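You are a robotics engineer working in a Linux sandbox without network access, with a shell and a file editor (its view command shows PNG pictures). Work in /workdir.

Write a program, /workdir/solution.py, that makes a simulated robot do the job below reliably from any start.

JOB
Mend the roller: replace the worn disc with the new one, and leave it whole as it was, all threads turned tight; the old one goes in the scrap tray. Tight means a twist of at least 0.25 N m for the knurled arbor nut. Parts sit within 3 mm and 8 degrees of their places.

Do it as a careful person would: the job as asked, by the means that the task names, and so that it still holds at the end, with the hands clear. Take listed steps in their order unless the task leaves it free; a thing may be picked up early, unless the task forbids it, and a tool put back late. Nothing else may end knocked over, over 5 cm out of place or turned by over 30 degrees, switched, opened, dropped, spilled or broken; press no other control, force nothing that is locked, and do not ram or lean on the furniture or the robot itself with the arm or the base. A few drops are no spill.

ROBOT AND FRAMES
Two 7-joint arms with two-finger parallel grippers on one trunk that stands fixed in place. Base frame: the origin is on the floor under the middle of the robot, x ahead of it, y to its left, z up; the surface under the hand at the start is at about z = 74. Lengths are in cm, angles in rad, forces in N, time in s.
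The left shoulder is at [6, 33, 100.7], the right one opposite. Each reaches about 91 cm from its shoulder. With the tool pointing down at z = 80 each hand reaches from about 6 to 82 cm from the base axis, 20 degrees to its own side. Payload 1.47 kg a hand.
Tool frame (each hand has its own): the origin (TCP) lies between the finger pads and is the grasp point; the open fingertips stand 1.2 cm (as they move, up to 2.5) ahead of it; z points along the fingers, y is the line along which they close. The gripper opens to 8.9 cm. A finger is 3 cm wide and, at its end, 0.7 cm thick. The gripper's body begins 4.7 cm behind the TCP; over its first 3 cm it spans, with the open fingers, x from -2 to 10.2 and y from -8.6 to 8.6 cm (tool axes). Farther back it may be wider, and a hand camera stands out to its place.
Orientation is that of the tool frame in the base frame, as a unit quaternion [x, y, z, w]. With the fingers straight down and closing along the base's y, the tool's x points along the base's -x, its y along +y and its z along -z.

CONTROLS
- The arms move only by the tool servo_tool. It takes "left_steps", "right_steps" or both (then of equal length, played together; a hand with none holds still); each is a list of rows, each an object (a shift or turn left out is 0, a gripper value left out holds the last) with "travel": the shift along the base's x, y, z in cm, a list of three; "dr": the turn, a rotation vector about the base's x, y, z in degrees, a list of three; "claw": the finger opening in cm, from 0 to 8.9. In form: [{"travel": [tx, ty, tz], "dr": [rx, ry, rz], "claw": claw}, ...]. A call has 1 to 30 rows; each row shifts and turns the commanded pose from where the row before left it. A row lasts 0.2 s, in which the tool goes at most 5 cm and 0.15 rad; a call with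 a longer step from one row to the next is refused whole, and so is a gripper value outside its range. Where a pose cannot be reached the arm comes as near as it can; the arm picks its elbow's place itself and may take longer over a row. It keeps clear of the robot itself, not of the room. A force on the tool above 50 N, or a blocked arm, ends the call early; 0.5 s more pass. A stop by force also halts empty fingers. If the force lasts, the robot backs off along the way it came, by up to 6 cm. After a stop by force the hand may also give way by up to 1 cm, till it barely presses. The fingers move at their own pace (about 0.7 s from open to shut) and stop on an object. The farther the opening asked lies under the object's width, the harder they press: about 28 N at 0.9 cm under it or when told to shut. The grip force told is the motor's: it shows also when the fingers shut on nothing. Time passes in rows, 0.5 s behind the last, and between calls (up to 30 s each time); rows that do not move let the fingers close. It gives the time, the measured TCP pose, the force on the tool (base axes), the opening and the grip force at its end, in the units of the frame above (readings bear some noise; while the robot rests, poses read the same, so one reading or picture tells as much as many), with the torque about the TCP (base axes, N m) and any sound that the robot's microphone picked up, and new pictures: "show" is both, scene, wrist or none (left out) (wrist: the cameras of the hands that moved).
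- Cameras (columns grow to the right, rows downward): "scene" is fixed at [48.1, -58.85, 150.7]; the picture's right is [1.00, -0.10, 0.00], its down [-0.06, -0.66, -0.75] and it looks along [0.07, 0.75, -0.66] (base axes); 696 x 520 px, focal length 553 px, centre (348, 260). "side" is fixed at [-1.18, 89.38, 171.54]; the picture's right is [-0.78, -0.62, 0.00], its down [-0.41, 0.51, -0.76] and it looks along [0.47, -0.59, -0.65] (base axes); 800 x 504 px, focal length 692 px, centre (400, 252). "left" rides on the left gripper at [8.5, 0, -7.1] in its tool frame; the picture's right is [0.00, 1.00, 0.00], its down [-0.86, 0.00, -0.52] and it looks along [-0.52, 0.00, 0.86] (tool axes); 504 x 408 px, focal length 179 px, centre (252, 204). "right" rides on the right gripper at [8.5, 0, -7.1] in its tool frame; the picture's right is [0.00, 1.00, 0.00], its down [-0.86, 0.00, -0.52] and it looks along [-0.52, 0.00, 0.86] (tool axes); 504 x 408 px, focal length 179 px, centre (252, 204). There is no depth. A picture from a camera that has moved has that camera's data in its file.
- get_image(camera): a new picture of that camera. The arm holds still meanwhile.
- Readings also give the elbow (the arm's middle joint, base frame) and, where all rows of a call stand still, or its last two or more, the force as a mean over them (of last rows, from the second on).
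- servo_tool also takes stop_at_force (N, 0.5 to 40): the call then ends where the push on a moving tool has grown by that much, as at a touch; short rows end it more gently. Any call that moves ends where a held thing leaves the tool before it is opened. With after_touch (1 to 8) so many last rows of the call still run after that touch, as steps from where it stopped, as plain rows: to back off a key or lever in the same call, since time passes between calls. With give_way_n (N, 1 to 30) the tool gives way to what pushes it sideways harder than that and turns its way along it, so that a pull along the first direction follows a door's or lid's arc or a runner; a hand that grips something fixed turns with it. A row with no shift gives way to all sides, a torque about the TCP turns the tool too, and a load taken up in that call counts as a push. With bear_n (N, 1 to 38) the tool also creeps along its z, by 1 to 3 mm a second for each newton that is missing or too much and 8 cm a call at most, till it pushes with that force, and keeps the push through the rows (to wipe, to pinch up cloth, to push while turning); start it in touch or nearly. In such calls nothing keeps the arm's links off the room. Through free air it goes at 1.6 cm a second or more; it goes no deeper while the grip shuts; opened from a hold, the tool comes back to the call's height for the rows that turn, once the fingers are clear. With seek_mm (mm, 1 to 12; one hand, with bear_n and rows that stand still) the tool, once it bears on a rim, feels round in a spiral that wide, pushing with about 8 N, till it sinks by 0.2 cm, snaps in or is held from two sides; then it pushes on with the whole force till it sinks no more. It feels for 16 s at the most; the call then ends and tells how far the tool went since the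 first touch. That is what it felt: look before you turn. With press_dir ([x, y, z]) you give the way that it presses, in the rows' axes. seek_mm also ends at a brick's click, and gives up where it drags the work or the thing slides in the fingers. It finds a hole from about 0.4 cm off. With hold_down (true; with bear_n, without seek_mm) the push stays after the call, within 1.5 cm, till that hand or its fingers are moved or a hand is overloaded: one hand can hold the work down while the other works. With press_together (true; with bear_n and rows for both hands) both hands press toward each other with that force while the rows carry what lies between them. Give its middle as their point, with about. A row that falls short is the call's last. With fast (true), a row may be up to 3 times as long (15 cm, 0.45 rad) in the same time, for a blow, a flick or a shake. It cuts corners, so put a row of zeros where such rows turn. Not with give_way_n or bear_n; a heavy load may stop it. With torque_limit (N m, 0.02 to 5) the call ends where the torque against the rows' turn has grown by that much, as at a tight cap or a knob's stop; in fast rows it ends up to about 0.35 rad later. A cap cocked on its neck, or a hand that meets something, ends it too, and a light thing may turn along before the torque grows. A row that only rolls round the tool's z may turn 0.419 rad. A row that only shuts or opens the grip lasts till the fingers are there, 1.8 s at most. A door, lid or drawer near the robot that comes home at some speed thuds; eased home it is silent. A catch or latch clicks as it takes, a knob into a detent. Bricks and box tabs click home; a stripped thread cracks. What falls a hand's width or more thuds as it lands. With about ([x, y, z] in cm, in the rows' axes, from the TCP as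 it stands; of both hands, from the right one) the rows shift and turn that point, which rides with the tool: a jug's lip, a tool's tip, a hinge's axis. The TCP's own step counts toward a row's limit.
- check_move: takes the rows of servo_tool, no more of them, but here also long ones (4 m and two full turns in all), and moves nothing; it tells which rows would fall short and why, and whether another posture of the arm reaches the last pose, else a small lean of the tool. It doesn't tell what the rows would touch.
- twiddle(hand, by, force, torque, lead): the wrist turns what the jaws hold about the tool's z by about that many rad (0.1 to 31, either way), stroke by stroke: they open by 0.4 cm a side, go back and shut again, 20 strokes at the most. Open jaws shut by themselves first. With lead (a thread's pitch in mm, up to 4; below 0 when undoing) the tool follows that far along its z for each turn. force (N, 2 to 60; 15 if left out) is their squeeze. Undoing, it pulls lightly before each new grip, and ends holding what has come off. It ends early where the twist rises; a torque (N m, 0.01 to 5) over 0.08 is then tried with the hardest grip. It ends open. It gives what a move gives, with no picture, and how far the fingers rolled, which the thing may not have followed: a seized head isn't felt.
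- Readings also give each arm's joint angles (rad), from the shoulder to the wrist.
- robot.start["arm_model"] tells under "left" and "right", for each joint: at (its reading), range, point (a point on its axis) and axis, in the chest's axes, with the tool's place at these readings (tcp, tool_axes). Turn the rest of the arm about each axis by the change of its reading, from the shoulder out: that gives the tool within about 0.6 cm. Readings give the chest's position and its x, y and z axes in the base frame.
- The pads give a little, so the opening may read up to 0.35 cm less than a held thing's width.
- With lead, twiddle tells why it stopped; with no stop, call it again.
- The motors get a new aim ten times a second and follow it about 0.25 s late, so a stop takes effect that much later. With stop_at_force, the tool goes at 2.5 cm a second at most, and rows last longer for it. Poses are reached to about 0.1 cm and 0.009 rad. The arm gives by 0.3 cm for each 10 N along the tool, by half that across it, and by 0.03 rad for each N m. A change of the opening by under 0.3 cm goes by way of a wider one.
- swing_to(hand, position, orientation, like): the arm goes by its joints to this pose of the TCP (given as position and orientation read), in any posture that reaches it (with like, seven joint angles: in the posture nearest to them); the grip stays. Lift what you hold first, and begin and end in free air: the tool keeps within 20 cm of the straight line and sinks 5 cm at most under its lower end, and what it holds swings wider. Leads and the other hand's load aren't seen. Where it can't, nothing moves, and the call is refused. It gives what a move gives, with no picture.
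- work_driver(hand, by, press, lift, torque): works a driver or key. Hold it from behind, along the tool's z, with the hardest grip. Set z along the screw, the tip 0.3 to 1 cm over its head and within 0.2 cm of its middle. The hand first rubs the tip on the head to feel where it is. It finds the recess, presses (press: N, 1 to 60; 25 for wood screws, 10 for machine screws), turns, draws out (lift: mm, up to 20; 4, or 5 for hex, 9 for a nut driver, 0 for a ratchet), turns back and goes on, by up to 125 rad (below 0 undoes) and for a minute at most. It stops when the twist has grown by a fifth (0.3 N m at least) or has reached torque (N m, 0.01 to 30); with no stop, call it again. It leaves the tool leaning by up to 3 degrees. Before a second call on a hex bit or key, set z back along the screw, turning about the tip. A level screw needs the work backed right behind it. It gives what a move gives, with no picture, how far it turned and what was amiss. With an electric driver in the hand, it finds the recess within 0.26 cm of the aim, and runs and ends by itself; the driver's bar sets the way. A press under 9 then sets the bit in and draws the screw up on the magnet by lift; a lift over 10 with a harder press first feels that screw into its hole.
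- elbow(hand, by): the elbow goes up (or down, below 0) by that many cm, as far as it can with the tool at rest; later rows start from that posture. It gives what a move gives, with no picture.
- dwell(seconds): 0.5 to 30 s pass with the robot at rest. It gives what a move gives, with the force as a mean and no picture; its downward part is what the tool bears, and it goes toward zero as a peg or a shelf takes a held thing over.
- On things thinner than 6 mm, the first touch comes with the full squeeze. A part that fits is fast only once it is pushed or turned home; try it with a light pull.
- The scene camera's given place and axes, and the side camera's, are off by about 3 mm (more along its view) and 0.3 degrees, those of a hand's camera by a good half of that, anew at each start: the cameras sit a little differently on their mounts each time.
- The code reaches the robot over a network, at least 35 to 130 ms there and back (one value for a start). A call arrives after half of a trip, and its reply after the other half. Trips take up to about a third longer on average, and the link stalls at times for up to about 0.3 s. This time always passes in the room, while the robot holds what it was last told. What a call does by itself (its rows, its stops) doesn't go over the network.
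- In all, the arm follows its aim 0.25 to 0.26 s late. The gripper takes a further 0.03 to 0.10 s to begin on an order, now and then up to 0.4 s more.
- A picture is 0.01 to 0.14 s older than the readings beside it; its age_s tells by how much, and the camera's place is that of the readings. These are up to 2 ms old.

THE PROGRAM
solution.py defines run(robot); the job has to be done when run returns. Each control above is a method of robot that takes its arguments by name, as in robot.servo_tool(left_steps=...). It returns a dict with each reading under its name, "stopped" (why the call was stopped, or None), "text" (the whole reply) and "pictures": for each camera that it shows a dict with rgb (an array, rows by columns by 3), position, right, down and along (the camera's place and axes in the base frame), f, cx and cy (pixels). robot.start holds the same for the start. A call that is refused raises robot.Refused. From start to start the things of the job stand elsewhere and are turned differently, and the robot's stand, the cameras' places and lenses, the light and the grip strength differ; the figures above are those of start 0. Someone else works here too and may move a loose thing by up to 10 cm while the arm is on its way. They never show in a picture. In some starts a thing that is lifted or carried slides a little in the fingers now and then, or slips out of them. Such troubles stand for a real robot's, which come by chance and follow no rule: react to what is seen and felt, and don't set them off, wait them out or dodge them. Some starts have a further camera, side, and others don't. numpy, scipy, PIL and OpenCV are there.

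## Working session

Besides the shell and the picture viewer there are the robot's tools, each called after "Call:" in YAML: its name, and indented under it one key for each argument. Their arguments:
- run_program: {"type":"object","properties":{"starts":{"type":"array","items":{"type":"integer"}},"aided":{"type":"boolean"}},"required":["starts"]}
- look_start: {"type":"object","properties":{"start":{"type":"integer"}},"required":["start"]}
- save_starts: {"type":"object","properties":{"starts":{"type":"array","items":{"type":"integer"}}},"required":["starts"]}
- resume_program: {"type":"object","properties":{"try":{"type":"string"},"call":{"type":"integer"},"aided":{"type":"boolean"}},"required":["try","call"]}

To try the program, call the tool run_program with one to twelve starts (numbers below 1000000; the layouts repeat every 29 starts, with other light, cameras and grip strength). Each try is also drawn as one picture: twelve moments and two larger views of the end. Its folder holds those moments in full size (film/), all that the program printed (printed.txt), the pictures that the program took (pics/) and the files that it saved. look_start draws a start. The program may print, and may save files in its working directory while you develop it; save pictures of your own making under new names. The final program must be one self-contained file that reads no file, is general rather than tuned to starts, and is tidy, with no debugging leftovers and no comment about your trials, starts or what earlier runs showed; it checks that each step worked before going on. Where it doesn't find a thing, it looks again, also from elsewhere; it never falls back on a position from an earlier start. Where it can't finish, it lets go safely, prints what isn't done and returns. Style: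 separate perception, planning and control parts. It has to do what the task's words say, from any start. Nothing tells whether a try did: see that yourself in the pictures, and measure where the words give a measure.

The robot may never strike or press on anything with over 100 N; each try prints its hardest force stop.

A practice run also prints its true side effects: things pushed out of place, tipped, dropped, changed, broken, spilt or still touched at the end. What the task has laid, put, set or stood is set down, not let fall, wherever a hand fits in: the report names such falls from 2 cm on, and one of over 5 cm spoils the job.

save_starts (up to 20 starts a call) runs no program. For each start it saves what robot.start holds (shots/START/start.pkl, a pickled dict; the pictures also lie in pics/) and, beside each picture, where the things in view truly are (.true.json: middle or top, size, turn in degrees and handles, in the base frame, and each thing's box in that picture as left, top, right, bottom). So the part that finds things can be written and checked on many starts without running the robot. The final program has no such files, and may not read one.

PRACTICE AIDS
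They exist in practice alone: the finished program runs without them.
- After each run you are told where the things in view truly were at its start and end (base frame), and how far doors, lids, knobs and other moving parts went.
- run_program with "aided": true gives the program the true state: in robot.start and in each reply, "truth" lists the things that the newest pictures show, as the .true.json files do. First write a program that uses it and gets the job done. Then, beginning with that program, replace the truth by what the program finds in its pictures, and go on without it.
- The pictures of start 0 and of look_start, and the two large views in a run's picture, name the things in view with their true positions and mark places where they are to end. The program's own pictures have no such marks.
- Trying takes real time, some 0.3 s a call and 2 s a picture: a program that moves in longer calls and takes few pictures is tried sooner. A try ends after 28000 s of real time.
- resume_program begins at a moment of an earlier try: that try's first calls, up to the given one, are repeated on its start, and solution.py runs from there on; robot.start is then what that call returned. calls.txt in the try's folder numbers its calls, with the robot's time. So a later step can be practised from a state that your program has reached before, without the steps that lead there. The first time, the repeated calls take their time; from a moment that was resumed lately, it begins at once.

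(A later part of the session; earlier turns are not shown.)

```bash
cd /workdir && cat src/b_perception.py
```

```text
# ------------------------------------------------------------------------------ perception

@dataclass
class View:
    """A picture with its camera's pose. For a hand's camera, the last three tell what hides things."""
    picture: dict
    camera: Pose
    balance: np.ndarray
    tool: Pose = None
    gap: float = 0.0
    load_radius: float = 0.0

    @property
    def origin(self):
        return self.camera.p

    @cached_property
    def image(self):
        return cv2.GaussianBlur(np.asarray(self.picture["rgb"], np.float32), (0, 0), 0.5)

    @cached_property
    def colours(self):
        """Brightness, log(red / green) and log(blue / green), all as against the bench."""
        rgb = (cv2.GaussianBlur(self.image, (0, 0), 0.8) + 8) / self.balance
        red, green, blue = np.moveaxis(np.log(rgb), 2, 0)
        return np.dstack([rgb.mean(axis=2), red - green, blue - green]).astype(np.float32)

    @cached_property
    def edges(self):
        return edge_field(self.image)

    def project(self, points):
        local = (points - self.origin) @ self.camera.R
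        centre = np.array([self.picture["cx"], self.picture["cy"]]) - 0.5
        return centre + self.picture["f"] * local[..., :2] / np.maximum(local[..., 2:], 1e-3)

    def sees(self, points):
        """Whether the points lie in the picture and are not behind the hand."""
        pixels = self.project(points)
        rows, columns = self.image.shape[:2]
        seen = np.all((pixels > 2) & (pixels < [columns - 3, rows - 3]), axis=-1)
        if self.tool is None:
            return seen
        to_tool = self.tool.inverse()
        eye = to_tool.apply(self.origin)
        rays = to_tool.apply(points) - eye
        seen &= pixels[..., 1] < 0.8 * rows
        seen &= length(eye[:2] + rays[..., :2] * (2.7 - eye[2]) / np.maximum(rays[..., 2:], 1e-6)) >= self.load_radius
        for x in (1.6, 0.8, 0.0, -0.8, -1.6):
            way = (x - eye[0]) / np.minimum(rays[..., 0], -1e-6)
            side, ahead = np.abs(eye[1] + way * rays[..., 1]) - self.gap / 2, eye[2] + way * rays[..., 2]
            width = np.interp(ahead, [-5.0, -2.0, 0.0, 2.5], [6.0, 3.5, 1.6, 1.0])
            seen &= ~((way < 1) & (ahead < finger_reach(self.gap) + 0.1) & (side > -0.08) & (side < width))
        return seen

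    def colour_at(self, points):
        return sample(self.colours, self.project(points))


def camera_pose(picture):
    axes = np.column_stack([picture["right"], picture["down"], picture["along"]])
    return Pose(Rotation.from_matrix(axes).as_matrix(), np.array(picture["position"], float))


def sample(image, pixels):
    grid = pixels.reshape(len(pixels), -1, 2).astype(np.float32)
    values = cv2.remap(image, grid, None, cv2.INTER_LINEAR, borderMode=cv2.BORDER_REPLICATE)
    return values.reshape(pixels.shape[:-1] + image.shape[2:])


def edge_field(image):
    """Each pixel's edge direction as a doubled angle, of length 1 for a clear edge and 0 for none."""
    scale = 1 / np.sqrt(cv2.GaussianBlur(image.mean(axis=2), (0, 0), 1.5) + 10)[..., None]
    dx, dy = (cv2.Scharr(image, cv2.CV_32F, *order) / 32 * scale for order in ((1, 0), (0, 1)))
    xx, yy, xy = (cv2.GaussianBlur((a * b).sum(axis=2), (0, 0), 0.6) for a, b in ((dx, dx), (dy, dy), (dx, dy)))
    return np.dstack([xx - yy, 2 * xy]) / (xx + yy + 0.4)[..., None]


def doubled(normals):
    x, y = normals[..., 0], normals[..., 1]
    return np.stack([x * x - y * y, 2 * x * y], axis=-1)


def is_red(colour):
    return (colour[..., 1] > 0.55) & (colour[..., 2] > -0.45)


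def is_blue(colour):
    return colour[..., 2] - colour[..., 1] > 0.5


def is_brass(colour):
    warmth = colour[..., 1] - colour[..., 2]
    return (warmth > 0.33) & (colour[..., 2] < -0.2) & (colour[..., 1] < 0.5)


def is_bench(colour):
    return (np.abs(colour[..., 1:]).max(axis=-1) < 0.14) & (colour[..., 0] > 0.6) & (colour[..., 0] < 1.6)


class BenchMap:
    """A grid on the bench, on which the colours of several views are laid together."""
    CELL = 0.5

    def __init__(self, z):
        self.z = z
        self.corner = np.array([15.0, -75.0])
        cells = np.stack(np.meshgrid(np.arange(170), np.arange(300), indexing="ij"), axis=-1)
        self.xy = self.corner + cells * self.CELL

    def points(self, height):
        return np.dstack([self.xy, np.full(self.xy.shape[:2], self.z + height)])

    def marks(self, view, test, height):
        points = self.points(height)
        return test(view.colour_at(points)) & view.sees(points)

    def footprint(self, views, test, heights):
        """Votes for a prism of this colour: for it where all its heights match, against where bench shows."""
        votes = np.zeros(self.xy.shape[:2], np.float32)
        for view in views:
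            votes += np.all([self.marks(view, test, height) for height in heights], axis=0)
            votes -= np.any([self.marks(view, is_bench, height) for height in heights], axis=0)
        return votes

    def mean_over(self, votes, shape, reach):
        """The mean of the votes over a shape laid round each cell."""
        steps = np.arange(-reach, reach + 0.1, self.CELL)
        kernel = shape(*np.meshgrid(steps, steps, indexing="ij")).astype(np.float32)
        return cv2.filter2D(votes, -1, kernel / kernel.sum())

    def ring_mean(self, votes, inner, outer):
        return self.mean_over(votes, lambda x, y: (np.hypot(x, y) >= inner) & (np.hypot(x, y) <= outer), np.ceil(outer))

    def best(self, score):
        index = np.unravel_index(np.argmax(score), score.shape)
        return self.xy[index], score[index]

    def value(self, grid, xy):
        cells = np.moveaxis((xy - self.corner) / self.CELL, -1, 0)
        return ndimage.map_coordinates(grid, cells, order=1, mode="nearest")

    def test(self, marked):
        """A function that tells of places whether they lie on marked cells."""
        return lambda xy: self.value(marked.astype(np.float32), xy) > 0.5


def bench_colour(picture):
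    """The bench's colour in a picture of the whole work place."""
    view = View(picture, camera_pose(picture), np.ones(3))
    points = BenchMap(BENCH_Z).points(0.0)[40:120:2, 70:230:2]
    rgb = sample(view.image, view.project(points))[view.sees(points)]
    grey = rgb[(np.ptp(rgb, axis=1) < 0.3 * rgb.max(axis=1)) & (rgb.mean(axis=1) > 40) & (rgb.mean(axis=1) < 150)]
    return (np.median(grey, axis=0) if len(grey) > 20 else np.full(3, 80.0)) + 8


def find_roller(grid, views):
    """The place of the brass stack that stands on a blue plate, or None."""
    stack = grid.ring_mean(grid.footprint(views, is_brass, (5.5, 8.5, 14.0)), 0.0, 4.0)
    blue = sum(grid.marks(view, is_blue, 1.0).astype(np.float32) for view in views)
    plate = grid.ring_mean(blue, 4.0, 6.0)
    xy, score = grid.best(np.minimum(stack, 2 * plate) + 0.3 * (stack + plate))
    return xy if score > 0.6 else None


def find_plate(grid, views, centre):
    """The pose of the top of the roller's square plate, by the directions in which its corners show."""
    offsets = (grid.xy - centre) @ [1, 1j]
    corners = (np.abs(offsets) > 0.52 * PLATE_SIDE) & (np.abs(offsets) < 0.71 * PLATE_SIDE)
    votes = grid.footprint(views, is_blue, (0.2, PLATE_HEIGHT - 0.2))
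    return Pose.level([*centre, grid.z + PLATE_HEIGHT], np.angle(-np.sum((votes * offsets ** 4)[corners])) / 4)


def find_spare(grid, views, roller):
    """The place of the brass disc that lies on the bench, or None."""
    votes = grid.footprint(views, is_brass, (1.0,))
    score = np.minimum(grid.ring_mean(votes, 2.5, 4.5), -grid.ring_mean(votes, 5.5, 7.0))
    xy, score = grid.best(np.where(length(grid.xy - roller) > 10, score, -9))
    return xy if score > 0.45 else None


def find_tray(grid, views):
    """The pose of the red square tray's floor, or None."""
    votes = grid.footprint(views, is_red, (0.3, TRAY_HEIGHT - 0.3))
    found = []
    for turn in np.arange(0, np.pi / 2, 0.07):
        def size(x, y, c=np.cos(turn), s=np.sin(turn)):
            return 2 * np.maximum(np.abs(c * x + s * y), np.abs(c * y - s * x))
        inside = grid.mean_over(votes, lambda x, y: size(x, y) <= TRAY_SIDE, 14)
        around = grid.mean_over(votes, lambda x, y: np.abs(size(x, y) - TRAY_SIDE - 1.5) < 1.5, 14)
        found.append(grid.best(np.where(inside > 0.25, inside - 0.4 * around, -9)) + (turn,))
    xy, score, turn = max(found, key=lambda entry: entry[1])
    return Pose.level([*xy, grid.z + TRAY_FLOOR], turn) if score > 0.3 else None


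def open_bench(grid, views, things):
    """For each cell, how far it lies inside the bench that is seen to be bare but for the given (xy, radius)."""
    clear = np.any([grid.marks(view, is_bench, 0.0) for view in views if view.tool is not None], axis=0)
    clear |= sum(grid.marks(view, is_bench, 0.0).astype(int) for view in views) >= 2
    for xy, radius in things:
        clear |= length(grid.xy - xy) < radius
    clear = ndimage.binary_opening(clear, iterations=3)
    patches, _ = ndimage.label(~ndimage.binary_opening(~clear, iterations=2))
    clear = np.pad(patches == np.bincount(patches[patches > 0]).argmax(), 1)
    return (ndimage.distance_transform_edt(clear) - ndimage.distance_transform_edt(~clear))[1:-1, 1:-1] * grid.CELL


RIM, BORE, OTHER = range(3)


def ring_edge(radius, z):
    """Points on a ring, the directions that lead from the part over that edge, and those along it."""
    outward = circle(1.0, 48)
    return radius * outward + z * UP, outward, np.cross(UP, outward)


def bore_edge(kind, z):
    if not kind.hexagonal:
        outward = circle(1.0, 24)
        return kind.bore * outward + z * UP, -outward, np.cross(UP, outward)
    outward = np.repeat(circle(1.0, 6) @ spin(SIXTH / 2 * UP).T, 6, axis=0)
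    along = np.cross(UP, outward)
    return BORE_APOTHEM * outward + np.tile(np.linspace(-0.38, 0.38, 6), 6)[:, None] * along + z * UP, -outward, along


def wall_edges(radius, top, bottom, eye):
    """The two lines in which a cylinder's wall turns away from the eye."""
    levels = np.arange(bottom + 0.2, top - 0.1, 0.25)
    angles = np.arctan2(eye[1], eye[0]) + np.arccos(radius / length(eye[:2])) * np.array([1, -1])
    outward = np.repeat([toward(angle) for angle in angles], len(levels), axis=0)
    return radius * outward + np.tile(levels, 2)[:, None] * UP, outward, np.tile(UP, (len(outward), 1))


@cache
def fixed_edges(kind, above):
    """The rings and the bore as they show from above or from below, each with its group."""
    way = 1 if above else -1
    edges = []
    for index, (radius, *levels) in enumerate(kind.cylinders[::way]):
        near, far = levels[::way]
        group = OTHER if index else RIM
        if radius > kind.radius:
            edges.append((group, ring_edge(CLAMP_RADIUS, near)))
        else:
            edges += [(group, ring_edge(radius - CHAMFER, near)), (OTHER, ring_edge(radius, far + way * CHAMFER))]
    return edges + [(BORE, bore_edge(kind, 0.0 if above else -kind.height))]


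def hidden(kind, points, eye):
    """Whether the part itself lies between these points and the eye."""
    rays = eye - points
    climb = np.where(np.abs(rays[:, 2]) < 1e-6, 1e-6, rays[:, 2])
    nearest = -np.sum(points[:, :2] * rays[:, :2], axis=1) / np.maximum(length(rays[:, :2]) ** 2, 1e-9)
    covered = np.zeros(len(points), bool)
    for radius, top, bottom in kind.cylinders:
        enter, leave = np.sort([(top - 0.01 - points[:, 2]) / climb, (bottom + 0.01 - points[:, 2]) / climb], axis=0)
        passing = points + rays * np.clip(nearest, np.maximum(enter, 0.0), np.maximum(leave, 0.0))[:, None]
        covered |= (leave > 0) & (length(passing[:, :2]) < radius - 0.01)
    return covered


def outline(kind, pose, origin):
    """The edges that show from `origin`: points, directions outward and along, and groups."""
    eye = pose.inverse().apply(origin)
    edges = fixed_edges(kind, bool(eye[2] > -kind.height / 2))
    edges = edges + [(OTHER, wall_edges(radius, top, bottom, eye)) for radius, top, bottom in kind.cylinders
                     if radius <= kind.radius < length(eye[:2])]
    points, outward, along = (np.vstack([edge[i] for _, edge in edges]) for i in range(3))
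    groups = np.concatenate([np.full(len(edge[0]), group) for group, edge in edges])
    shown = ~hidden(kind, points, eye)
    return pose.apply(points[shown]), outward[shown] @ pose.R.T, along[shown] @ pose.R.T, groups[shown]


def pictured_outline(view, kind, pose):
    """The edges that the picture can show: points, their pixels, the normals there, and groups."""
    edges = outline(kind, pose, view.origin)
    seen = view.sees(edges[0])
    points, outward, along, groups = (array[seen] for array in edges)
    pixels = view.project(points)
    normals = unit(view.project(points + 0.01 * along) - pixels)[:, ::-1] * [1, -1]
    inverted = np.sum(normals * (view.project(points + 0.01 * outward) - pixels), axis=1) < 0
    return points, pixels, np.where(inverted[:, None], -normals, normals), groups


def one_per_cell(places, cell):
    """The indices of places thinned out so that edges which fall together count once."""
    return np.unique(np.round(places / cell) @ [1.0, 1e4], return_index=True)[1]


def nearest_edges(view, pixels, normals, reach):
    """The offset along each normal to the best edge within reach (in pixels), and its weight."""
    step = 0.25
    offsets = np.arange(-reach - 3 * step, reach + 3.5 * step, step)
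    line = pixels[:, None] + offsets[None, :, None] * normals[:, None]
    across = (normals[:, ::-1] * [1, -1])[:, None]
    profile = sum(sample(view.image, line + shift * across) for shift in (-1.0, 0.0, 1.0)) / 3
    slope = ndimage.gaussian_filter1d(profile, 0.45 / step, axis=1, order=1, mode="nearest") / step
    contrast = length(slope) / np.sqrt(profile.mean(axis=(1, 2)) + 10)[:, None]
    before, middle, after = contrast[:, 2:-4], contrast[:, 3:-3], contrast[:, 4:-2]
    clarity = middle ** 2 / (middle ** 2 + 0.6)
    merit = (middle >= before) * (middle > after) * np.sqrt(middle) * np.exp(-(offsets[3:-3] / reach) ** 2)
    best = np.arange(len(pixels)), merit.argmax(axis=1)
    bend = np.minimum(before[best] - 2 * middle[best] + after[best], -1e-9)
    refined = offsets[3:-3][best[1]] + step * np.clip((before[best] - after[best]) / (2 * bend), -1, 1)
    return refined, clarity[best] * (merit[best] > 0)


@dataclass(frozen=True)
class Sighting:
    pose: Pose
    support: float      # how well the pictures' edges bear the pose out


def edge_equations(view, kind, pose, reach):
    """How far the outline is from the picture's edges, and how a shift, a turn and a swelling change that."""
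    points, pixels, normals, groups = pictured_outline(view, kind, pose)
    if len(points) < 20:
        return np.zeros((0, 7)), np.zeros(0), np.zeros(0)
    offsets, weights = nearest_edges(view, pixels, normals, reach)
    slopes = np.column_stack([np.sum((view.project(points + 0.01 * axis) - pixels) * normals, axis=1) / 0.01
                              for axis in np.eye(3)])
    jacobian = np.column_stack([slopes, np.cross(points - pose.p, slopes), groups != OTHER])
    return jacobian, offsets, weights * np.array([1.0, 1.5, 0.4])[groups]


def fit_part(views, kind, start, height_sd, tilt_sd, reaches=(3.0, 2.5, 2.0, 1.5, 1.25, 1.25)):
    """Moves the part's outline from `start` onto the pictures' edges; the sd's hold it to the start's plane.

    Gives a pose for each view: they differ by as much as a camera's place may be off.
    """
    pose, shifts = start, np.zeros((len(views), 3))
    slack = 0.15 if len(views) > 1 else 0.001
    firmness = 0.25 / np.array([3.0, 3.0, height_sd, tilt_sd, tilt_sd, 1.0, 0.15] + [slack] * shifts.size)
    for reach in reaches:
        blocks, offsets, weights = zip(*(edge_equations(view, kind, pose.shifted(shift), reach)
                                         for view, shift in zip(views, shifts)))
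        jacobian = np.hstack([np.vstack(blocks), linalg.block_diag(*(block[:, :3] for block in blocks))])
        offsets, weights = np.concatenate(offsets), np.concatenate(weights)
        drift = np.concatenate([pose.p - start.p, spin_vector(pose.R @ start.R.T), [0.0], shifts.ravel()])
        step = np.zeros(len(drift))
        for _ in range(4):
            trust = 0.3 * weights / (1 + ((offsets - jacobian @ step) / (0.3 * reach)) ** 2)
            step = np.linalg.solve(jacobian.T @ (trust[:, None] * jacobian) + np.diag(firmness ** 2),
                                   jacobian.T @ (trust * offsets) - firmness ** 2 * drift)
        pose, shifts = Pose(spin(step[3:6]) @ pose.R, pose.p + step[:3]), shifts + step[7:].reshape(-1, 3)
    return [pose.shifted(shift) for shift in shifts]


def edge_matches(view, kind, pose):
    """For each point of the outline: how well the picture has an edge there, its pixel and its group."""
    points, pixels, normals, groups = pictured_outline(view, kind, pose)
    matches = np.sum(sample(view.edges, pixels) * doubled(normals), axis=1) if len(points) else np.zeros(0)
    return matches, pixels, groups


def fit_face(view, kind, start, height_sd, tilt_sd):
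    """Fits a part whose top face is turned to the camera, and rates it mainly by that face's rim and bore."""
    pose, = fit_part([view], kind, start, height_sd, tilt_sd)
    matches, _, groups = edge_matches(view, kind, pose)
    rim, bore, other = (matches[groups == group].sum() / max(np.sum(groups == group), least)
                        for group, least in ((RIM, 28), (BORE, 14), (OTHER, 8)))
    return Sighting(pose, 0.3 * (rim + bore) + 0.25 * min(rim, bore) + 0.15 * other)


def evidence(matches):
    """Grows with each edge that is where it should be, and shrinks with each that is missing."""
    return (np.maximum(matches, -0.1) - 0.27).sum(axis=0) / 12.0


def outline_evidence(view, kind, pose):
    matches, pixels, _ = edge_matches(view, kind, pose)
    return evidence(matches[one_per_cell(pixels, max(1.5, 0.25 * view.picture["f"] / length(pose.p - view.origin)))])


def ring_colours(view, pose, radius, z):
    points = pose.apply(circle(radius, 36, z))
    return view.colour_at(points)[view.sees(points)]


def share(marks):
    return marks.mean() if len(marks) else 0.0


def has_red_hub(view, pose):
    hub = np.vstack([ring_colours(view, pose, 1.55, 0.0), ring_colours(view, pose, 2.25, -1.0)])
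    return share(hub[:, 1] > 0.3) > 0.35


def has_colour(view, kind, pose):
    """Whether the part, and what lies round it, have the colours of its kind."""
    near = 0.0 if pose.inverse().apply(view.origin)[2] > 0 else -kind.steps[0][1]
    body, brush = ring_colours(view, pose, kind.radius - 0.45, near), ring_colours(view, pose, 3.4, -1.3)
    blueness = body[:, 2] - body[:, 1]
    if kind is SPACER:
        return share(blueness > 0.05) > 0.3
    if kind is WORN:
        return has_red_hub(view, pose) and share(is_red(brush)) < 0.5
    if share(blueness > 0.25) > 0.3 or share(body[:, 1] > 0.3) > 0.3:
        return False
    return share(is_brass(brush)) > 0.35 if kind is DISC else share(is_brass(body)) < 0.3


def outline_peaks(view, kind, plane, attitudes, reach, count, allowed):
    """Likely poses, best first: `attitudes` are poses in the plane's frame, slid up to `reach` along it."""
    cell = np.clip(length(plane.p - view.origin) / view.picture["f"], 0.07 if reach < 4 else 0.11, 0.16)
    margin, tile = int(5.0 / cell), int(min(2 * reach, 7.0) / cell) + 1
    tiles = int(np.ceil(2 * reach / cell / tile))
    steps = (np.arange(tiles * tile + 2 * margin) - margin - tiles * tile // 2) * cell
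    flat = np.dstack([*np.meshgrid(steps, steps), np.zeros((len(steps), len(steps)))])
    points = plane.apply(flat)
    seen = view.sees(points)
    edges = edge_field(sample(view.image, view.project(points))) * seen[..., None]
    busy = cv2.blur(length(edges), (int(5.0 / cell),) * 2) > 0.05
    wanted = seen & busy & (length(flat) <= reach)
    wanted[wanted] = allowed(points[wanted][:, :2])
    windows = [np.lib.stride_tricks.sliding_window_view(edges[..., i].copy(), (tile, tile)) for i in range(2)]
    eye = plane.inverse().apply(view.origin)

    def response(attitude, row, column):
        middle = flat[row + tile // 2, column + tile // 2]
        edge, _, along, _ = outline(kind, attitude.shifted(middle), eye)
        cast, ahead = ((eye + (q - eye) * eye[2] / (eye[2] - q[:, 2:]))[:, :2] for q in (edge, edge + 0.01 * along))
        kept = one_per_cell(cast, 0.2)
        columns, rows = np.round((cast[kept] - middle[:2]) / cell).astype(int).clip(-margin, margin).T
        directions = -doubled(unit(ahead - cast)[kept]).astype(np.float32)
        return evidence(sum(windows[i][row + rows, column + columns] * directions[:, i, None, None] for i in range(2)))

    score, which = np.full(wanted.shape, -3.0, np.float32), np.zeros(wanted.shape, int)
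    for row, column in product(range(margin, margin + tiles * tile, tile), repeat=2):
        area = np.s_[row:row + tile, column:column + tile]
        if wanted[area].any():
            scores = np.array([response(attitude, row, column) for attitude in attitudes])
            score[area], which[area] = np.where(wanted[area], scores.max(axis=0), -3.0), scores.argmax(axis=0)
    score = cv2.GaussianBlur(score, (0, 0), 0.7)
    spacing = int((0.5 if reach < 4 else 2.5) / cell) | 1
    peaks = np.argwhere((score == ndimage.maximum_filter(score, spacing)) & (score > -1.0) & wanted)
    peaks = sorted(map(tuple, peaks), key=lambda peak: -score[peak])[:count]
    return [plane @ attitudes[which[peak]].shifted(flat[peak]) for peak in peaks]


def anywhere(places):
    return True


def bore_turns(kind):
    return [Pose.level(np.zeros(3), turn) for turn in np.arange(6 if kind.hexagonal else 1) * SIXTH / 6]


def find_part(view, kind, plane, reach, height_sd=0.03, tilt_sd=0.005, coloured=True, allowed=anywhere):
    """The best sighting of such a part with its top face about in the given plane, or None."""
    starts = outline_peaks(view, kind, plane, bore_turns(kind), reach, 4 if reach < 4 else 12, allowed)
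    found = [fit_face(view, kind, start, height_sd, tilt_sd) for start in starts]
    found = [seen for seen in found if seen.support > 0.42 and (not coloured or has_colour(view, kind, seen.pose))]
    return max(found, key=lambda seen: seen.support, default=None)


@cache
def lying_poses(kind):
    """Ways in which a part may lie or lean on a floor that is 1 cm under the origin."""
    leans = [(0, 1), (27, 6), (58, 10), (90, 12)] + [(122, 10), (153, 6), (180, 1)] * (not kind.reversible)
    return [kind.stood(spin(np.radians(lean) * axis), -UP) for lean, count in leans for axis in circle(1.0, count)]


def fit_fallen(views, first, kind, start):
    """Fits a part of any attitude to the view in which it was spotted, and then to all the views."""
    height_sd = 1.5 if len(views) > 1 else 0.15
    pose, = fit_part([first], replace(kind, hexagonal=False), start, height_sd, 0.3, (3.0, 2.5, 2.0))
    pose = max((pose @ turn for turn in bore_turns(kind)), key=lambda pose: outline_evidence(first, kind, pose))
    poses = fit_part(views, kind, pose, height_sd, 0.3, (5.0, 3.5, 2.5, 2.0, 1.5, 1.25))
    coloured = np.mean([has_colour(view, kind, pose) for view, pose in zip(views, poses)]) > 0.5
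    support = np.mean([outline_evidence(view, kind, pose) for view, pose in zip(views, poses)])
    return Sighting(Pose(poses[0].R, np.mean([pose.p for pose in poses], axis=0)), support if coloured else -9.0)


def find_fallen(views, kind, spot, reach, allowed=anywhere):
    """Sightings, best first, of such a part in any attitude up to `reach` from this spot on the bench."""
    plain, plane = replace(kind, hexagonal=False), Pose.level(spot + UP)
    found = []
    for view in views:
        starts = outline_peaks(view, plain, plane, lying_poses(kind), reach, 4 if reach < 4 else 8, allowed)
        starts += [kind.overturned(start) for start in starts if not kind.reversible]
        found += [fit_fallen(views, view, kind, start) for start in starts]
    return sorted(found, key=lambda seen: -seen.support)


def spot_fallen(grid, view, kind, possible, nooks):
    """Sightings from afar of such a part on the possible cells; those with bare bench all round count more."""
    bare = grid.ring_mean(grid.marks(view, is_bench, 0.0).astype(np.float32), kind.extent + 1.0, kind.extent + 2.5)
    under = np.append(view.origin[:2], grid.z)
    return [Sighting(seen.pose, seen.support + credit)
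            for cells, credit in ((bare > 0.8, 2.5), ((bare <= 0.8) & ((bare > 0.45) | nooks), 0.0))
            for seen in find_fallen([view], kind, under, 35.0, grid.test(cells & possible))]


def calibrate(views, top):
    """The camera's pose in the tool frame and the nut's place, from views all round that nut; or None."""
    told = views[0].tool.inverse() @ views[0].camera

    def eye(values):
        return told @ Pose(spin(values[3:6]), values[:3])

    def nut(values):
        return np.append(values[6:], top[2])

    def corrected(view, values):
        return replace(view, camera=view.tool @ eye(values))

    def misfit(values):
        errors = [corrected(view, values).project(nut(values)) - pixel for view, pixel in sights]
        return np.concatenate([*errors, 0.4 * values[:6] / [0.2, 0.2, 0.3, 0.004, 0.004, 0.004]])

    values = np.concatenate([np.zeros(6), top[:2]])
    for reach, height_sd in ((1.8, 0.4), (0.5, 0.15)):
        found = [(view, find_part(corrected(view, values), NUT, Pose.level(nut(values)), reach, height_sd))
                 for view in views]
        sights = [(view, corrected(view, values).project(seen.pose.p)) for view, seen in found if seen]
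        if len(sights) < 4:
            return None
        values = optimize.least_squares(misfit, values, loss="soft_l1", f_scale=0.7).x
    return (eye(values), nut(values)) if np.median(np.abs(misfit(values)[:-6])) < 1.0 else None


def find_held(view, kind, grip):
    """The held part's pose in the tool frame, given where it sat before; or None if it is not seen."""
    before = view.tool @ grip
    free = find_part(view, kind, before, 1.5, height_sd=0.4, tilt_sd=0.1, coloured=False)
    if free is None:
        return None
    firm = fit_face(view, kind, before, 0.01, 0.003)
    lean = length(np.cross(free.pose.R[:, 2], before.R[:, 2]))
    unmoved = length(firm.pose.p - before.p) < 0.08 and lean < 0.04 and firm.support > free.support - 0.08
    seen = Pose(firm.pose.R, (firm.pose.p + before.p) / 2) if unmoved else free.pose
    return view.tool.inverse() @ seen
```

```bash
cd /workdir && cat dev/tail.py dev/t_open.py dev/t_plan.py dev/t_reg.py dev/t_fall.py; cat exp/drops.py
```

```text
# ---- dev hooks
import pickle as _pk, builtins as _b, traceback as _tb, time as _time
_LOG=open('log.txt','a')
def _log(*a):
    _b.print(*a,file=_LOG); _LOG.flush()
def print(*a):
    _b.print(*a); _log('PRINT',*a)
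_np=lambda v,n=2:np.round(np.asarray(v,float),n).tolist()
_S={'n':0,'pic':0,'truth':[],'job':None}
class _Proxy:
    def __init__(s,r): s.r=r; s.start=r.start; s.Refused=r.Refused
    def __getattr__(s,name):
        f=getattr(s.r,name)
        def call(**k):
            _S['n']+=1
            try: r=f(**k)
            except Exception as e:
                _log('#%d'%_S['n'],name,'EXC',repr(e)[:300]); raise
            if name=='check_move':
                _log('#%d'%_S['n'],'check',r['text'][:260].replace('\n',' ')); return r
            if 'truth' in r: _S['truth']=r['truth']
            if name=='get_image':
                _S['pic']=_S['n']
                j=_S['job']; cam=k['camera']; p=dict(r['pictures'][cam])
                p['rgb']=cv2.imencode('.png',np.asarray(p['rgb']))[1]
                d={'picture':p,'cam':cam,'truth':r.get('truth'),'balance':j.rig.balances[cam]}
                if cam in j.arms:
                    a=j.arms[cam]; d.update(tool=(a.pose.R,a.pose.p),eye=(a.eye.R,a.eye.p),gap=a.gap,load=a.load and a.load.kind.name)
                _pk.dump(d,open('p%03d.pkl'%_S['n'],'wb'))
                _log('#%d'%_S['n'],'image',cam)
                return r
            if name=='dwell': h=_S.get('h','left')
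            else: h=k.get('hand') or ('left' if 'left_steps' in k else 'right'); _S['h']=h
            rows=k.get(h+'_steps',[])
            what=name if not rows else '%dr %s%s'%(len(rows),_np(np.sum([q.get('travel',[0,0,0]) for q in rows],0)),' claw %.1f'%rows[0]['claw'] if 'claw' in rows[0] else '')
            if name=='twiddle': what+=' %.1f'%k['by']
            R=Rotation.from_quat(r[h+'_orientation']).as_matrix()
            ex=[x for x in r['text'].split('\n') if x and not x.startswith(('t:','left_','right_','chest','left joints allow','right joints allow','stopped in','stopped:','truth'))]
            _log('#%d t%.0f %s %s g%s -> p%s h%.1f lean%s F%s gap%.2f q7 %.1f %s %s'%(_S['n'],r['t'],h[0],what,k.get('stop_at_force','-'),r[h+'_position'],np.degrees(np.arctan2(R[1,0],R[0,0])),_np(np.degrees(R[:2,2]),1),r[h+'_force'],r[h+'_finger_gap'],r[h+'_joint angles'][6],('STOP '+r['stopped'][:75]) if r['stopped'] else '',' | '.join(ex)[:200]))
            return r
        return call
_NAMES={'nut':'knurled arbor nut','flange':'roller flange'}
def _true(kind,p):
    o=[t for t in (_S['truth'] or []) if t['name']==_NAMES.get(kind.name,kind.name) and 'centre' in t]
    if not o: return ''
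    t=min(o,key=lambda t:length(np.array(t['centre'])+[0,0,kind.height/2]-p))
    return ' TRUE %s yaw %.0f tilt %s'%(_np(np.array(t['centre'])+[0,0,kind.height/2]),np.degrees(wrap(np.radians(t['yaw']+90),SIXTH)),t['tilt'])
def _truec(kind,xy):
    o=[t for t in (_S['truth'] or []) if t['name']==_NAMES.get(kind.name,kind.name) and 'centre' in t]
    if not o: return ''
    t=min(o,key=lambda t:length(np.array(t['centre'][:2])-xy))
    return ' TRUE %s tilt %s'%(t['centre'],t['tilt'])
def _pose(q): return '%s turn %.1f tilt %s'%(_np(q.p),np.degrees(wrap(q.turn,SIXTH)),_np(np.degrees(q.R[:2,2]),1))
_fp=find_part
def find_part(view,kind,plane,reach,*a,**k):
    s=_fp(view,kind,plane,reach,*a,**k)
    _log('     find',kind.name,'r%.1f'%reach,a,{q:v for q,v in k.items() if q!='allowed'},'->',(_pose(s.pose)+' sup %.2f'%s.support) if s else 'NONE',_true(kind,(s.pose if s else plane).p))
    return s
_fh=find_held
def find_held(view,kind,grip):
    g=_fh(view,kind,grip)
    _log('     held',_np(grip.p),'->',g and (_np(g.p),_pose(view.tool@g)))
    return g
_ft=find_tray
def find_tray(grid,views):
    t=_ft(grid,views); _log('     tray',len(views),t and (_np(t.p),round(np.degrees(t.turn))),[(q['top'],q['yaw']%90) for q in (_S['truth'] or []) if q['name']=='scrap']); return t
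def _wrap(cls,name):
    f=getattr(cls,name)
    def g(self,*a,**k):
        _log('>>',name,*[getattr(getattr(x,'kind',None),'name',None) or getattr(x,'side',None) or (_np(x) if isinstance(x,(float,np.ndarray)) else '') for x in a])
        r=f(self,*a,**k)
        if name=='look_round': _log('     leads',_np(r,1),_true(a[2].kind,a[2].pose.p))
        if name=='inspect': _log('     seen',[(_np(a[0].kind.middle(q.pose)),round(np.degrees(q.pose.tilt)),round(q.support,2)) for q in sorted(r,key=lambda q:-q.support)[:3]],_truec(a[0].kind,a[1]))
        if name=='search': _log('     found',a[0].where,_np(a[0].kind.middle(a[0].pose)),round(np.degrees(a[0].pose.tilt)),_truec(a[0].kind,a[0].place))
        if name=='regrasp': _log('     grip',[(_np(q.load.kind.middle(q.grip)),_np(np.degrees(levelling(q.grip)),0)) for q in self.arms.values() if q.load])
        if name=='measure_arbor': _log('     plate',round(np.degrees(self.layout.plate.turn),1))
        if name=='feel_top': _log('     top',r and round(r,2))
        if name in('take_off','measure_arbor','survey'): _log('     arbor',_np(self.layout.arbor,3),_np(self.layout.axis_places,3),_np(np.degrees(wrap(np.array(self.layout.hexagon_turns),SIXTH)),1),'eye',_np(self.worker.eye.p,3))
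        return r
    g.__name__=name
    setattr(cls,name,g)
for _n in 'survey measure_arbor feel_top search take_off unscrew pick put_down scrap put_on thread_on tighten leave regrasp look_round inspect'.split(): _wrap(Job,_n)
_init=Job.__init__
def _i(self,robot): _S['job']=self; _init(self,robot)
Job.__init__=_i
_run=run
def run(robot):
    t0=_time.time(); _S['truth']=robot.start.get('truth')
    try: _run(_Proxy(robot))
    except Exception:
        _log(_tb.format_exc()); raise
    finally: _log('real s',round(_time.time()-t0))
import sys,glob,pickle,numpy as np,cv2
sys.path[:0]=['.','dev']
from pm import load
from t_reg import view
import clean as S
from col import truth
class R:
    class Refused(Exception): pass
def layout(run):
    s=int(run.split('start')[1]); r=R(); r.start=pickle.load(open(f'shots/{s}/start.pkl','rb')); th=truth(s)
    j=S.Job(r); views=j.survey(); L=j.layout; L.arbor=np.array([*th['worn disc']['centre'][:2],93.]); sp=L.parts[0]
    fs=sorted(glob.glob(run+'/p0*.pkl'))[:5]
    around=[view(S,load(f[:-4])) for f in fs]
    return j,L,views,around
if __name__=='__main__':
    ims=[]
    for run in sorted(glob.glob('runs/015_*'))+sorted(glob.glob('runs/014_*')):
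        j,L,views,around=layout(run); sp=L.parts[0]
        L.open_map=S.open_bench(L.grid,views+around,[(L.arbor[:2],10.5),(sp.pose.p[:2],7),(L.tray.p[:2],14)])
        im=cv2.applyColorMap(np.clip(L.open_map*10+60*(L.open_map>0),0,220).astype(np.uint8),cv2.COLORMAP_BONE)
        P=lambda xy:tuple(map(int,((np.array(xy[:2])-L.grid.corner)*2)[::-1]))
        cv2.circle(im,P(L.arbor),12,(0,255,0)); cv2.circle(im,P(L.tray.p),16,(0,0,255))
        for y in (33,-33): cv2.circle(im,P([6,y]),140,(0,200,200))
        im=im[::-1,::-1].copy(); cv2.putText(im,run[14:]+' %d'%len(views),(3,14),0,.5,(0,0,255)); ims.append(np.pad(im,((2,2),(2,2),(0,0)),constant_values=255))
    cv2.imwrite('pics/m.png',np.vstack([np.hstack(ims[i:i+4]) for i in range(0,16,4)]))
import sys,time,pickle; sys.path.insert(0,'dev')
exec(open('clean.py').read())
from col import truth
class R:
    class Refused(Exception): pass
ims=[]
for s in range(29):
    r=R(); r.start=pickle.load(open(f'shots/{s}/start.pkl','rb')); th=truth(s); t0=time.time()
    j=Job(r); views=j.survey(); L=j.layout
    L.arbor=np.array([*th['worn disc']['centre'][:2],93.]); sp=L.parts[0]
    L.open_map=open_bench(L.grid,views,[(L.arbor[:2],10.5),(sp.pose.p[:2],7),(L.tray.p[:2],14)])
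    im=cv2.resize(cv2.applyColorMap(np.clip(L.open_map*10,0,120).astype(np.uint8),cv2.COLORMAP_BONE),None,fx=2,fy=2)
    P=lambda xy:tuple(map(int,((np.array(xy[:2])-L.grid.corner)*4)[::-1]))
    def hand(h,c):
        cv2.polylines(im,[np.array([P(q) for q in h.apply(np.array([[-2.5,8.6,0],[10.5,8.6,0],[10.5,-8.6,0],[-2.5,-8.6,0]]))])],True,c)
    w=j.worker.side; top=93; cl=[]
    for k in (NUT,FLANGE,DISC,SPACER,WORN):
        p=Part(k,Pose.level(L.arbor),IN_HAND,top); L.parts.append(p); top-=k.height
        if k is WORN and L.tray_spot(w) is not None: break
        xy=L.free_spot(SHOULDERS if k is WORN else [w],p); h=L.bench_hand(w,[*xy,grip_height(k,74+k.height)],6,p); cl.append(round(L.clearance(h,6,p),1))
        p.pose=Pose.level([*xy,74+k.height]); p.where=ON_BENCH
    h=L.bench_hand(w,[*sp.pose.p[:2],77.8],6,sp); hand(h,(0,255,255)); cl.append(round(L.clearance(h,6,sp),1))
    for x,y,rr,_ in L.obstacles(None): cv2.circle(im,P([x,y]),int(rr*4),(0,255,0))
    print(s,w,round(L.travel_height,1),'tray',[L.tray_spot(q) is not None for q in SHOULDERS],cl,[ (np.round(p.pose.p[:2]-L.arbor[:2]).tolist()) for p in L.parts[1:] if p.where==ON_BENCH],round(time.time()-t0,1))
    c=P(L.arbor); im=cv2.copyMakeBorder(im,200,200,200,200,0)[c[1]+200-150:c[1]+200+110,c[0]+200-160:c[0]+200+160][::-1,::-1].copy()
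    cv2.putText(im,str(s),(3,14),0,.5,(0,0,255)); ims.append(im)
ims.append(ims[0]*0)
cv2.imwrite('/tmp/z.png',np.vstack([np.hstack(ims[i:i+6]) for i in range(0,30,6)]))
"""regression: old vs new find_part on saved pictures with truth"""
import sys,glob,time,importlib.util,numpy as np
sys.path[:0]=['.','dev','old']
from pm import load
import clean as N, clean1 as O
NM={'knurled arbor nut':'NUT','roller flange':'FLANGE','spacer':'SPACER','disc':'DISC','worn disc':'WORN'}
def view(S,d):
    T=S.Pose(*d['tool']); return S.View(d['picture'],T@S.Pose(*d['eye']),d['balance'],T,d['gap'])
if __name__=='__main__':
    rng=np.random.default_rng(0); res={}; tm={'O':0,'N':0}
    for f in sorted(glob.glob('runs/015_*/p*.pkl'))[::int(sys.argv[1])]:
        if int(f[-7:-4])<30: continue
        d=load(f[:-4])
        if 'tool' not in d: continue
        tcp=d['tool'][1]
        ts=[t for t in d['truth'] if t['name'] in NM and t['tilt']<2 and np.hypot(*(np.array(t['centre'][:2])-tcp[:2]))<1.5 and t['centre'][2]<tcp[2]]
        if not ts: continue
        t=max(ts,key=lambda t:t['centre'][2]); top=np.array([*t['centre'][:2],t['foot_top_z'][1]])
        if tcp[2]-top[2]>9: continue
        off=np.append(rng.uniform(-.5,.5,2),0); held=d['load'] is not None
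        for nm,S in (('O',O),('N',N)):
            k=getattr(S,NM[t['name']]); t0=time.time()
            s=S.find_part(view(S,d),k,S.Pose.level(top+off),1.5 if held else 2.5,coloured=not held,**(dict(height_sd=.4,tilt_sd=.1) if held else {})); tm[nm]+=time.time()-t0
            e=[np.nan]*6 if s is None else [*(d['tool'][0].T@(s.pose.p-top)),np.degrees(S.wrap(s.pose.turn-np.radians(t['yaw']+90),S.SIXTH)) if k.hexagonal else 0,np.degrees(np.arccos(min(abs(s.pose.R[2,2]),1))),s.support]
            res.setdefault((k.name,held,nm),[]).append(e)
    for k,v in sorted(res.items()):
        v=np.array(v); print(k,len(v),'miss',np.isnan(v[:,0]).sum(),'med',np.nanmedian(v,0).round(2),'sd',np.nanstd(v,0).round(2),'minsup %.2f'%np.nanmin(v[:,5]))
    print(tm)
import sys,glob,time,pickle,numpy as np
sys.path[:0]=['.','dev']
from pm import load
from t_reg import view
import clean as S
from multiprocessing import Pool
K={k.name:k for k in (S.NUT,S.FLANGE,S.SPACER,S.DISC,S.WORN)}
def cases():
    for f in sorted(glob.glob('runs/018_*/drop*.pk')):
        d=pickle.load(open(f,'rb')); d['dir']=f.rsplit('/',1)[0]
        if np.hypot(*(np.array(d['truth']['centre'][:2])-d['arbor'][:2]))>2 and '%s/p%03d'%(d['dir'].split('start')[1],d['shots'][2]) not in ('11/p235','15/p255','4/p247','9/p060'): yield d
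def err(k,s,t):
    tl=np.degrees(s.pose.tilt); tt=t['tilt']
    if k.reversible: tl,tt=min(tl,180-tl),min(tt,180-tt)
    return k.middle(s.pose)-t['centre'],tl-tt
def close(d):
    S.cv2.setNumThreads(1)
    k=K[d['kind']]; t=d['truth']; vs=[view(S,load('%s/p%03d'%(d['dir'],n))) for n in d['shots'][1:]]
    t0=time.time(); spot=np.array([*t['centre'][:2],74.0])+[0.5,-0.4,0]
    f=S.find_fallen(vs,k,spot,3.0); name='%s/p%03d %s tilt %d'%(d['dir'][5:],d['shots'][2],k.name,t['tilt'])
    if not f: return False,k.name,np.nan,np.nan,name+' NONE'
    e,dt=err(k,f[0],t); ok=S.length(e)<0.3 and abs(dt)<5
    wrong=[s.support for s in f if S.length(err(k,s,t)[0])>0.5 or abs(err(k,s,t)[1])>15]
    w=max(wrong,default=-1)
    return ok,k.name,f[0].support,w,name+' e %s dt %.1f sup %.2f wrong %.2f  %.1fs'%(e.round(2),dt,f[0].support,w,time.time()-t0)
if __name__=='__main__':
    with Pool(2) as p: r=p.map(close,list(cases()))
    for ok,k,s,w,txt in r:
        if not ok or s-w<0.5 or s<2: print(ok,txt)
    for k in K:
        s=np.array([(x[2],x[3]) for x in r if x[1]==k and x[0]]); print(k,len(s),sum(x[1]==k for x in r),'sup',np.percentile(s[:,0],[0,10,50,100]).round(2),'wrong',np.percentile(s[:,1],[50,90,100]).round(2))

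def dirn(a): return np.array([np.cos(a), np.sin(a), 0.0])
_TN={'nut':'knurled arbor nut','flange':'roller flange'}
def truth_of(job, part, known):
    name=_TN.get(part.kind.name,part.kind.name)
    for cam in (None,'scene','left','right'):
        if cam: job.rig.picture(cam)
        o=[t for t in _S['truth'] if t['name']==name and not (length(np.array(t['centre'][:2])-job.layout.arbor[:2])<0.5 and t['centre'][2]<part.seat-part.kind.height-0.1)
           and all(length(np.array(t['centre'])-k)>0.8 for k in known)]
        if o: return min(o,key=lambda t:length(np.array(t['centre'][:2])-part.pose.p[:2]))
def _exp(robot):
    job = Job(robot); views = job.persist(job.survey); job.persist(job.measure_arbor, views); lay = job.layout
    rng=np.random.default_rng(int(abs(lay.arbor[0]*1000)))
    A=job.worker; top=lay.arbor[2]; spare=lay.parts[0]; spare.seat=76.0
    order=[]
    for kind in (NUT, FLANGE, DISC, SPACER, WORN):
        order.append(Part(kind, Pose.level([*lay.arbor[:2], top]), ON_ARBOR, seat=top)); top-=kind.height
    for part in order+[spare]:
        if part is not spare: lay.parts.append(part)
        for k in range(3):
            try:
                if part.where==ON_ARBOR: job.persist(job.take_off, part)
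                else:
                    if not lay.reaches(A.side,part.pose.p): break
                    t=part.pose.p.copy()
                    hand=lay.bench_hand(A.side,[*t[:2],grip_height(part.kind,t[2])],2*part.kind.radius+2,part)
                    if lay.clearance(hand,2*part.kind.radius+2,part)<0.3: break
                    job.travel(A,hand,2*part.kind.radius+2); A.take(part,part.pose)
                known=[q.pose.p-[0,0,q.kind.height/2] for q in lay.parts if q is not part and q.kind is part.kind]
                spot=lay.free_spot([A.side],part); way=spot-lay.arbor[:2]; D=length(way)
                d=rng.uniform(2.5,D) if rng.random()<0.5 else D
                z=lay.travel_height if d<D else rng.uniform(84,lay.travel_height)
                xy=lay.arbor[:2]+way*d/D
                job.travel(A, hand_pose([*xy,z],bearing(A.side,xy)))
                tilt=0.0
                if d>8 and rng.random()<0.7:
                    tilt=rng.uniform(0.1,0.8); A.move(Pose(spin(tilt*dirn(rng.uniform(0,6.28)))@A.pose.R,A.pose.p))
                A.let_go(LOST); A.set_fingers(8.9)
                A.move(hand_pose([*xy,lay.travel_height],bearing(A.side,xy)+1.5)); A.rig.do('dwell',seconds=2.0); A.look(); first=_S['n']
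                t=truth_of(job,part,known)
                if t is None or t['centre'][2]<70: _log('   ## gone',part.kind.name,t); break
                c=np.array(t['centre']); part.pose=Pose.level([*c[:2],t['foot_top_z'][1]]); part.where=ON_BENCH; shots=[first]
                side=A.side if lay.reaches(A.side,c) else lay.nearest_side(c); B=job.arms[side]
                for off in (1.8,0.0,-1.8):
                    h=bearing(side,c)+off
                    for zz in (8,12,16,lay.travel_height-lay.bench):
                        hand=hand_pose([*(c-2.5*dirn(h))[:2],min(max(lay.bench+zz,part.pose.p[2]+4),lay.travel_height)],h)
                        if lay.clearance(hand,8.9,None)>1.0: break
                    job.rise(B); job.travel(B,hand.at_height(lay.travel_height),8.9); B.move(within_reach(side,hand)); B.look(); shots.append(_S['n'])
                _log('   ##',part.kind.name,'d %.1f z %.0f tilt %.0f'%(d,z,np.degrees(tilt)),'-> from arbor %.1f moved %.1f'%(length(c[:2]-lay.arbor[:2]),length(c[:2]-xy)),t['centre'],'tilt',t['tilt'],shots)
                _pk.dump(dict(kind=part.kind.name,truth=t,shots=shots,arbor=lay.arbor,tray=(lay.tray.R,lay.tray.p),seat=part.seat,drop=xy,others=[(q.kind.name,q.pose.p) for q in lay.parts if q is not part]),open('drop%03d.pk'%first,'wb'))
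                flat=t['tilt']<3 or (t['tilt']>177 and part.kind.extent<4)
                if not flat or c[2]>75.6: break
            except (Mishap,Failure) as e:
                _log('   ## mishap',part.kind.name,e); A.load=None; A.set_fingers(8.9); break
        if part.where==ON_ARBOR or (length(part.pose.p[:2]-lay.arbor[:2])<6 and part.pose.p[2]>82): break
    job.leave()
def run(robot):
    _S['truth']=robot.start.get('truth')
    try: _exp(_Proxy(robot))
    except Exception: _log(_tb.format_exc())
```

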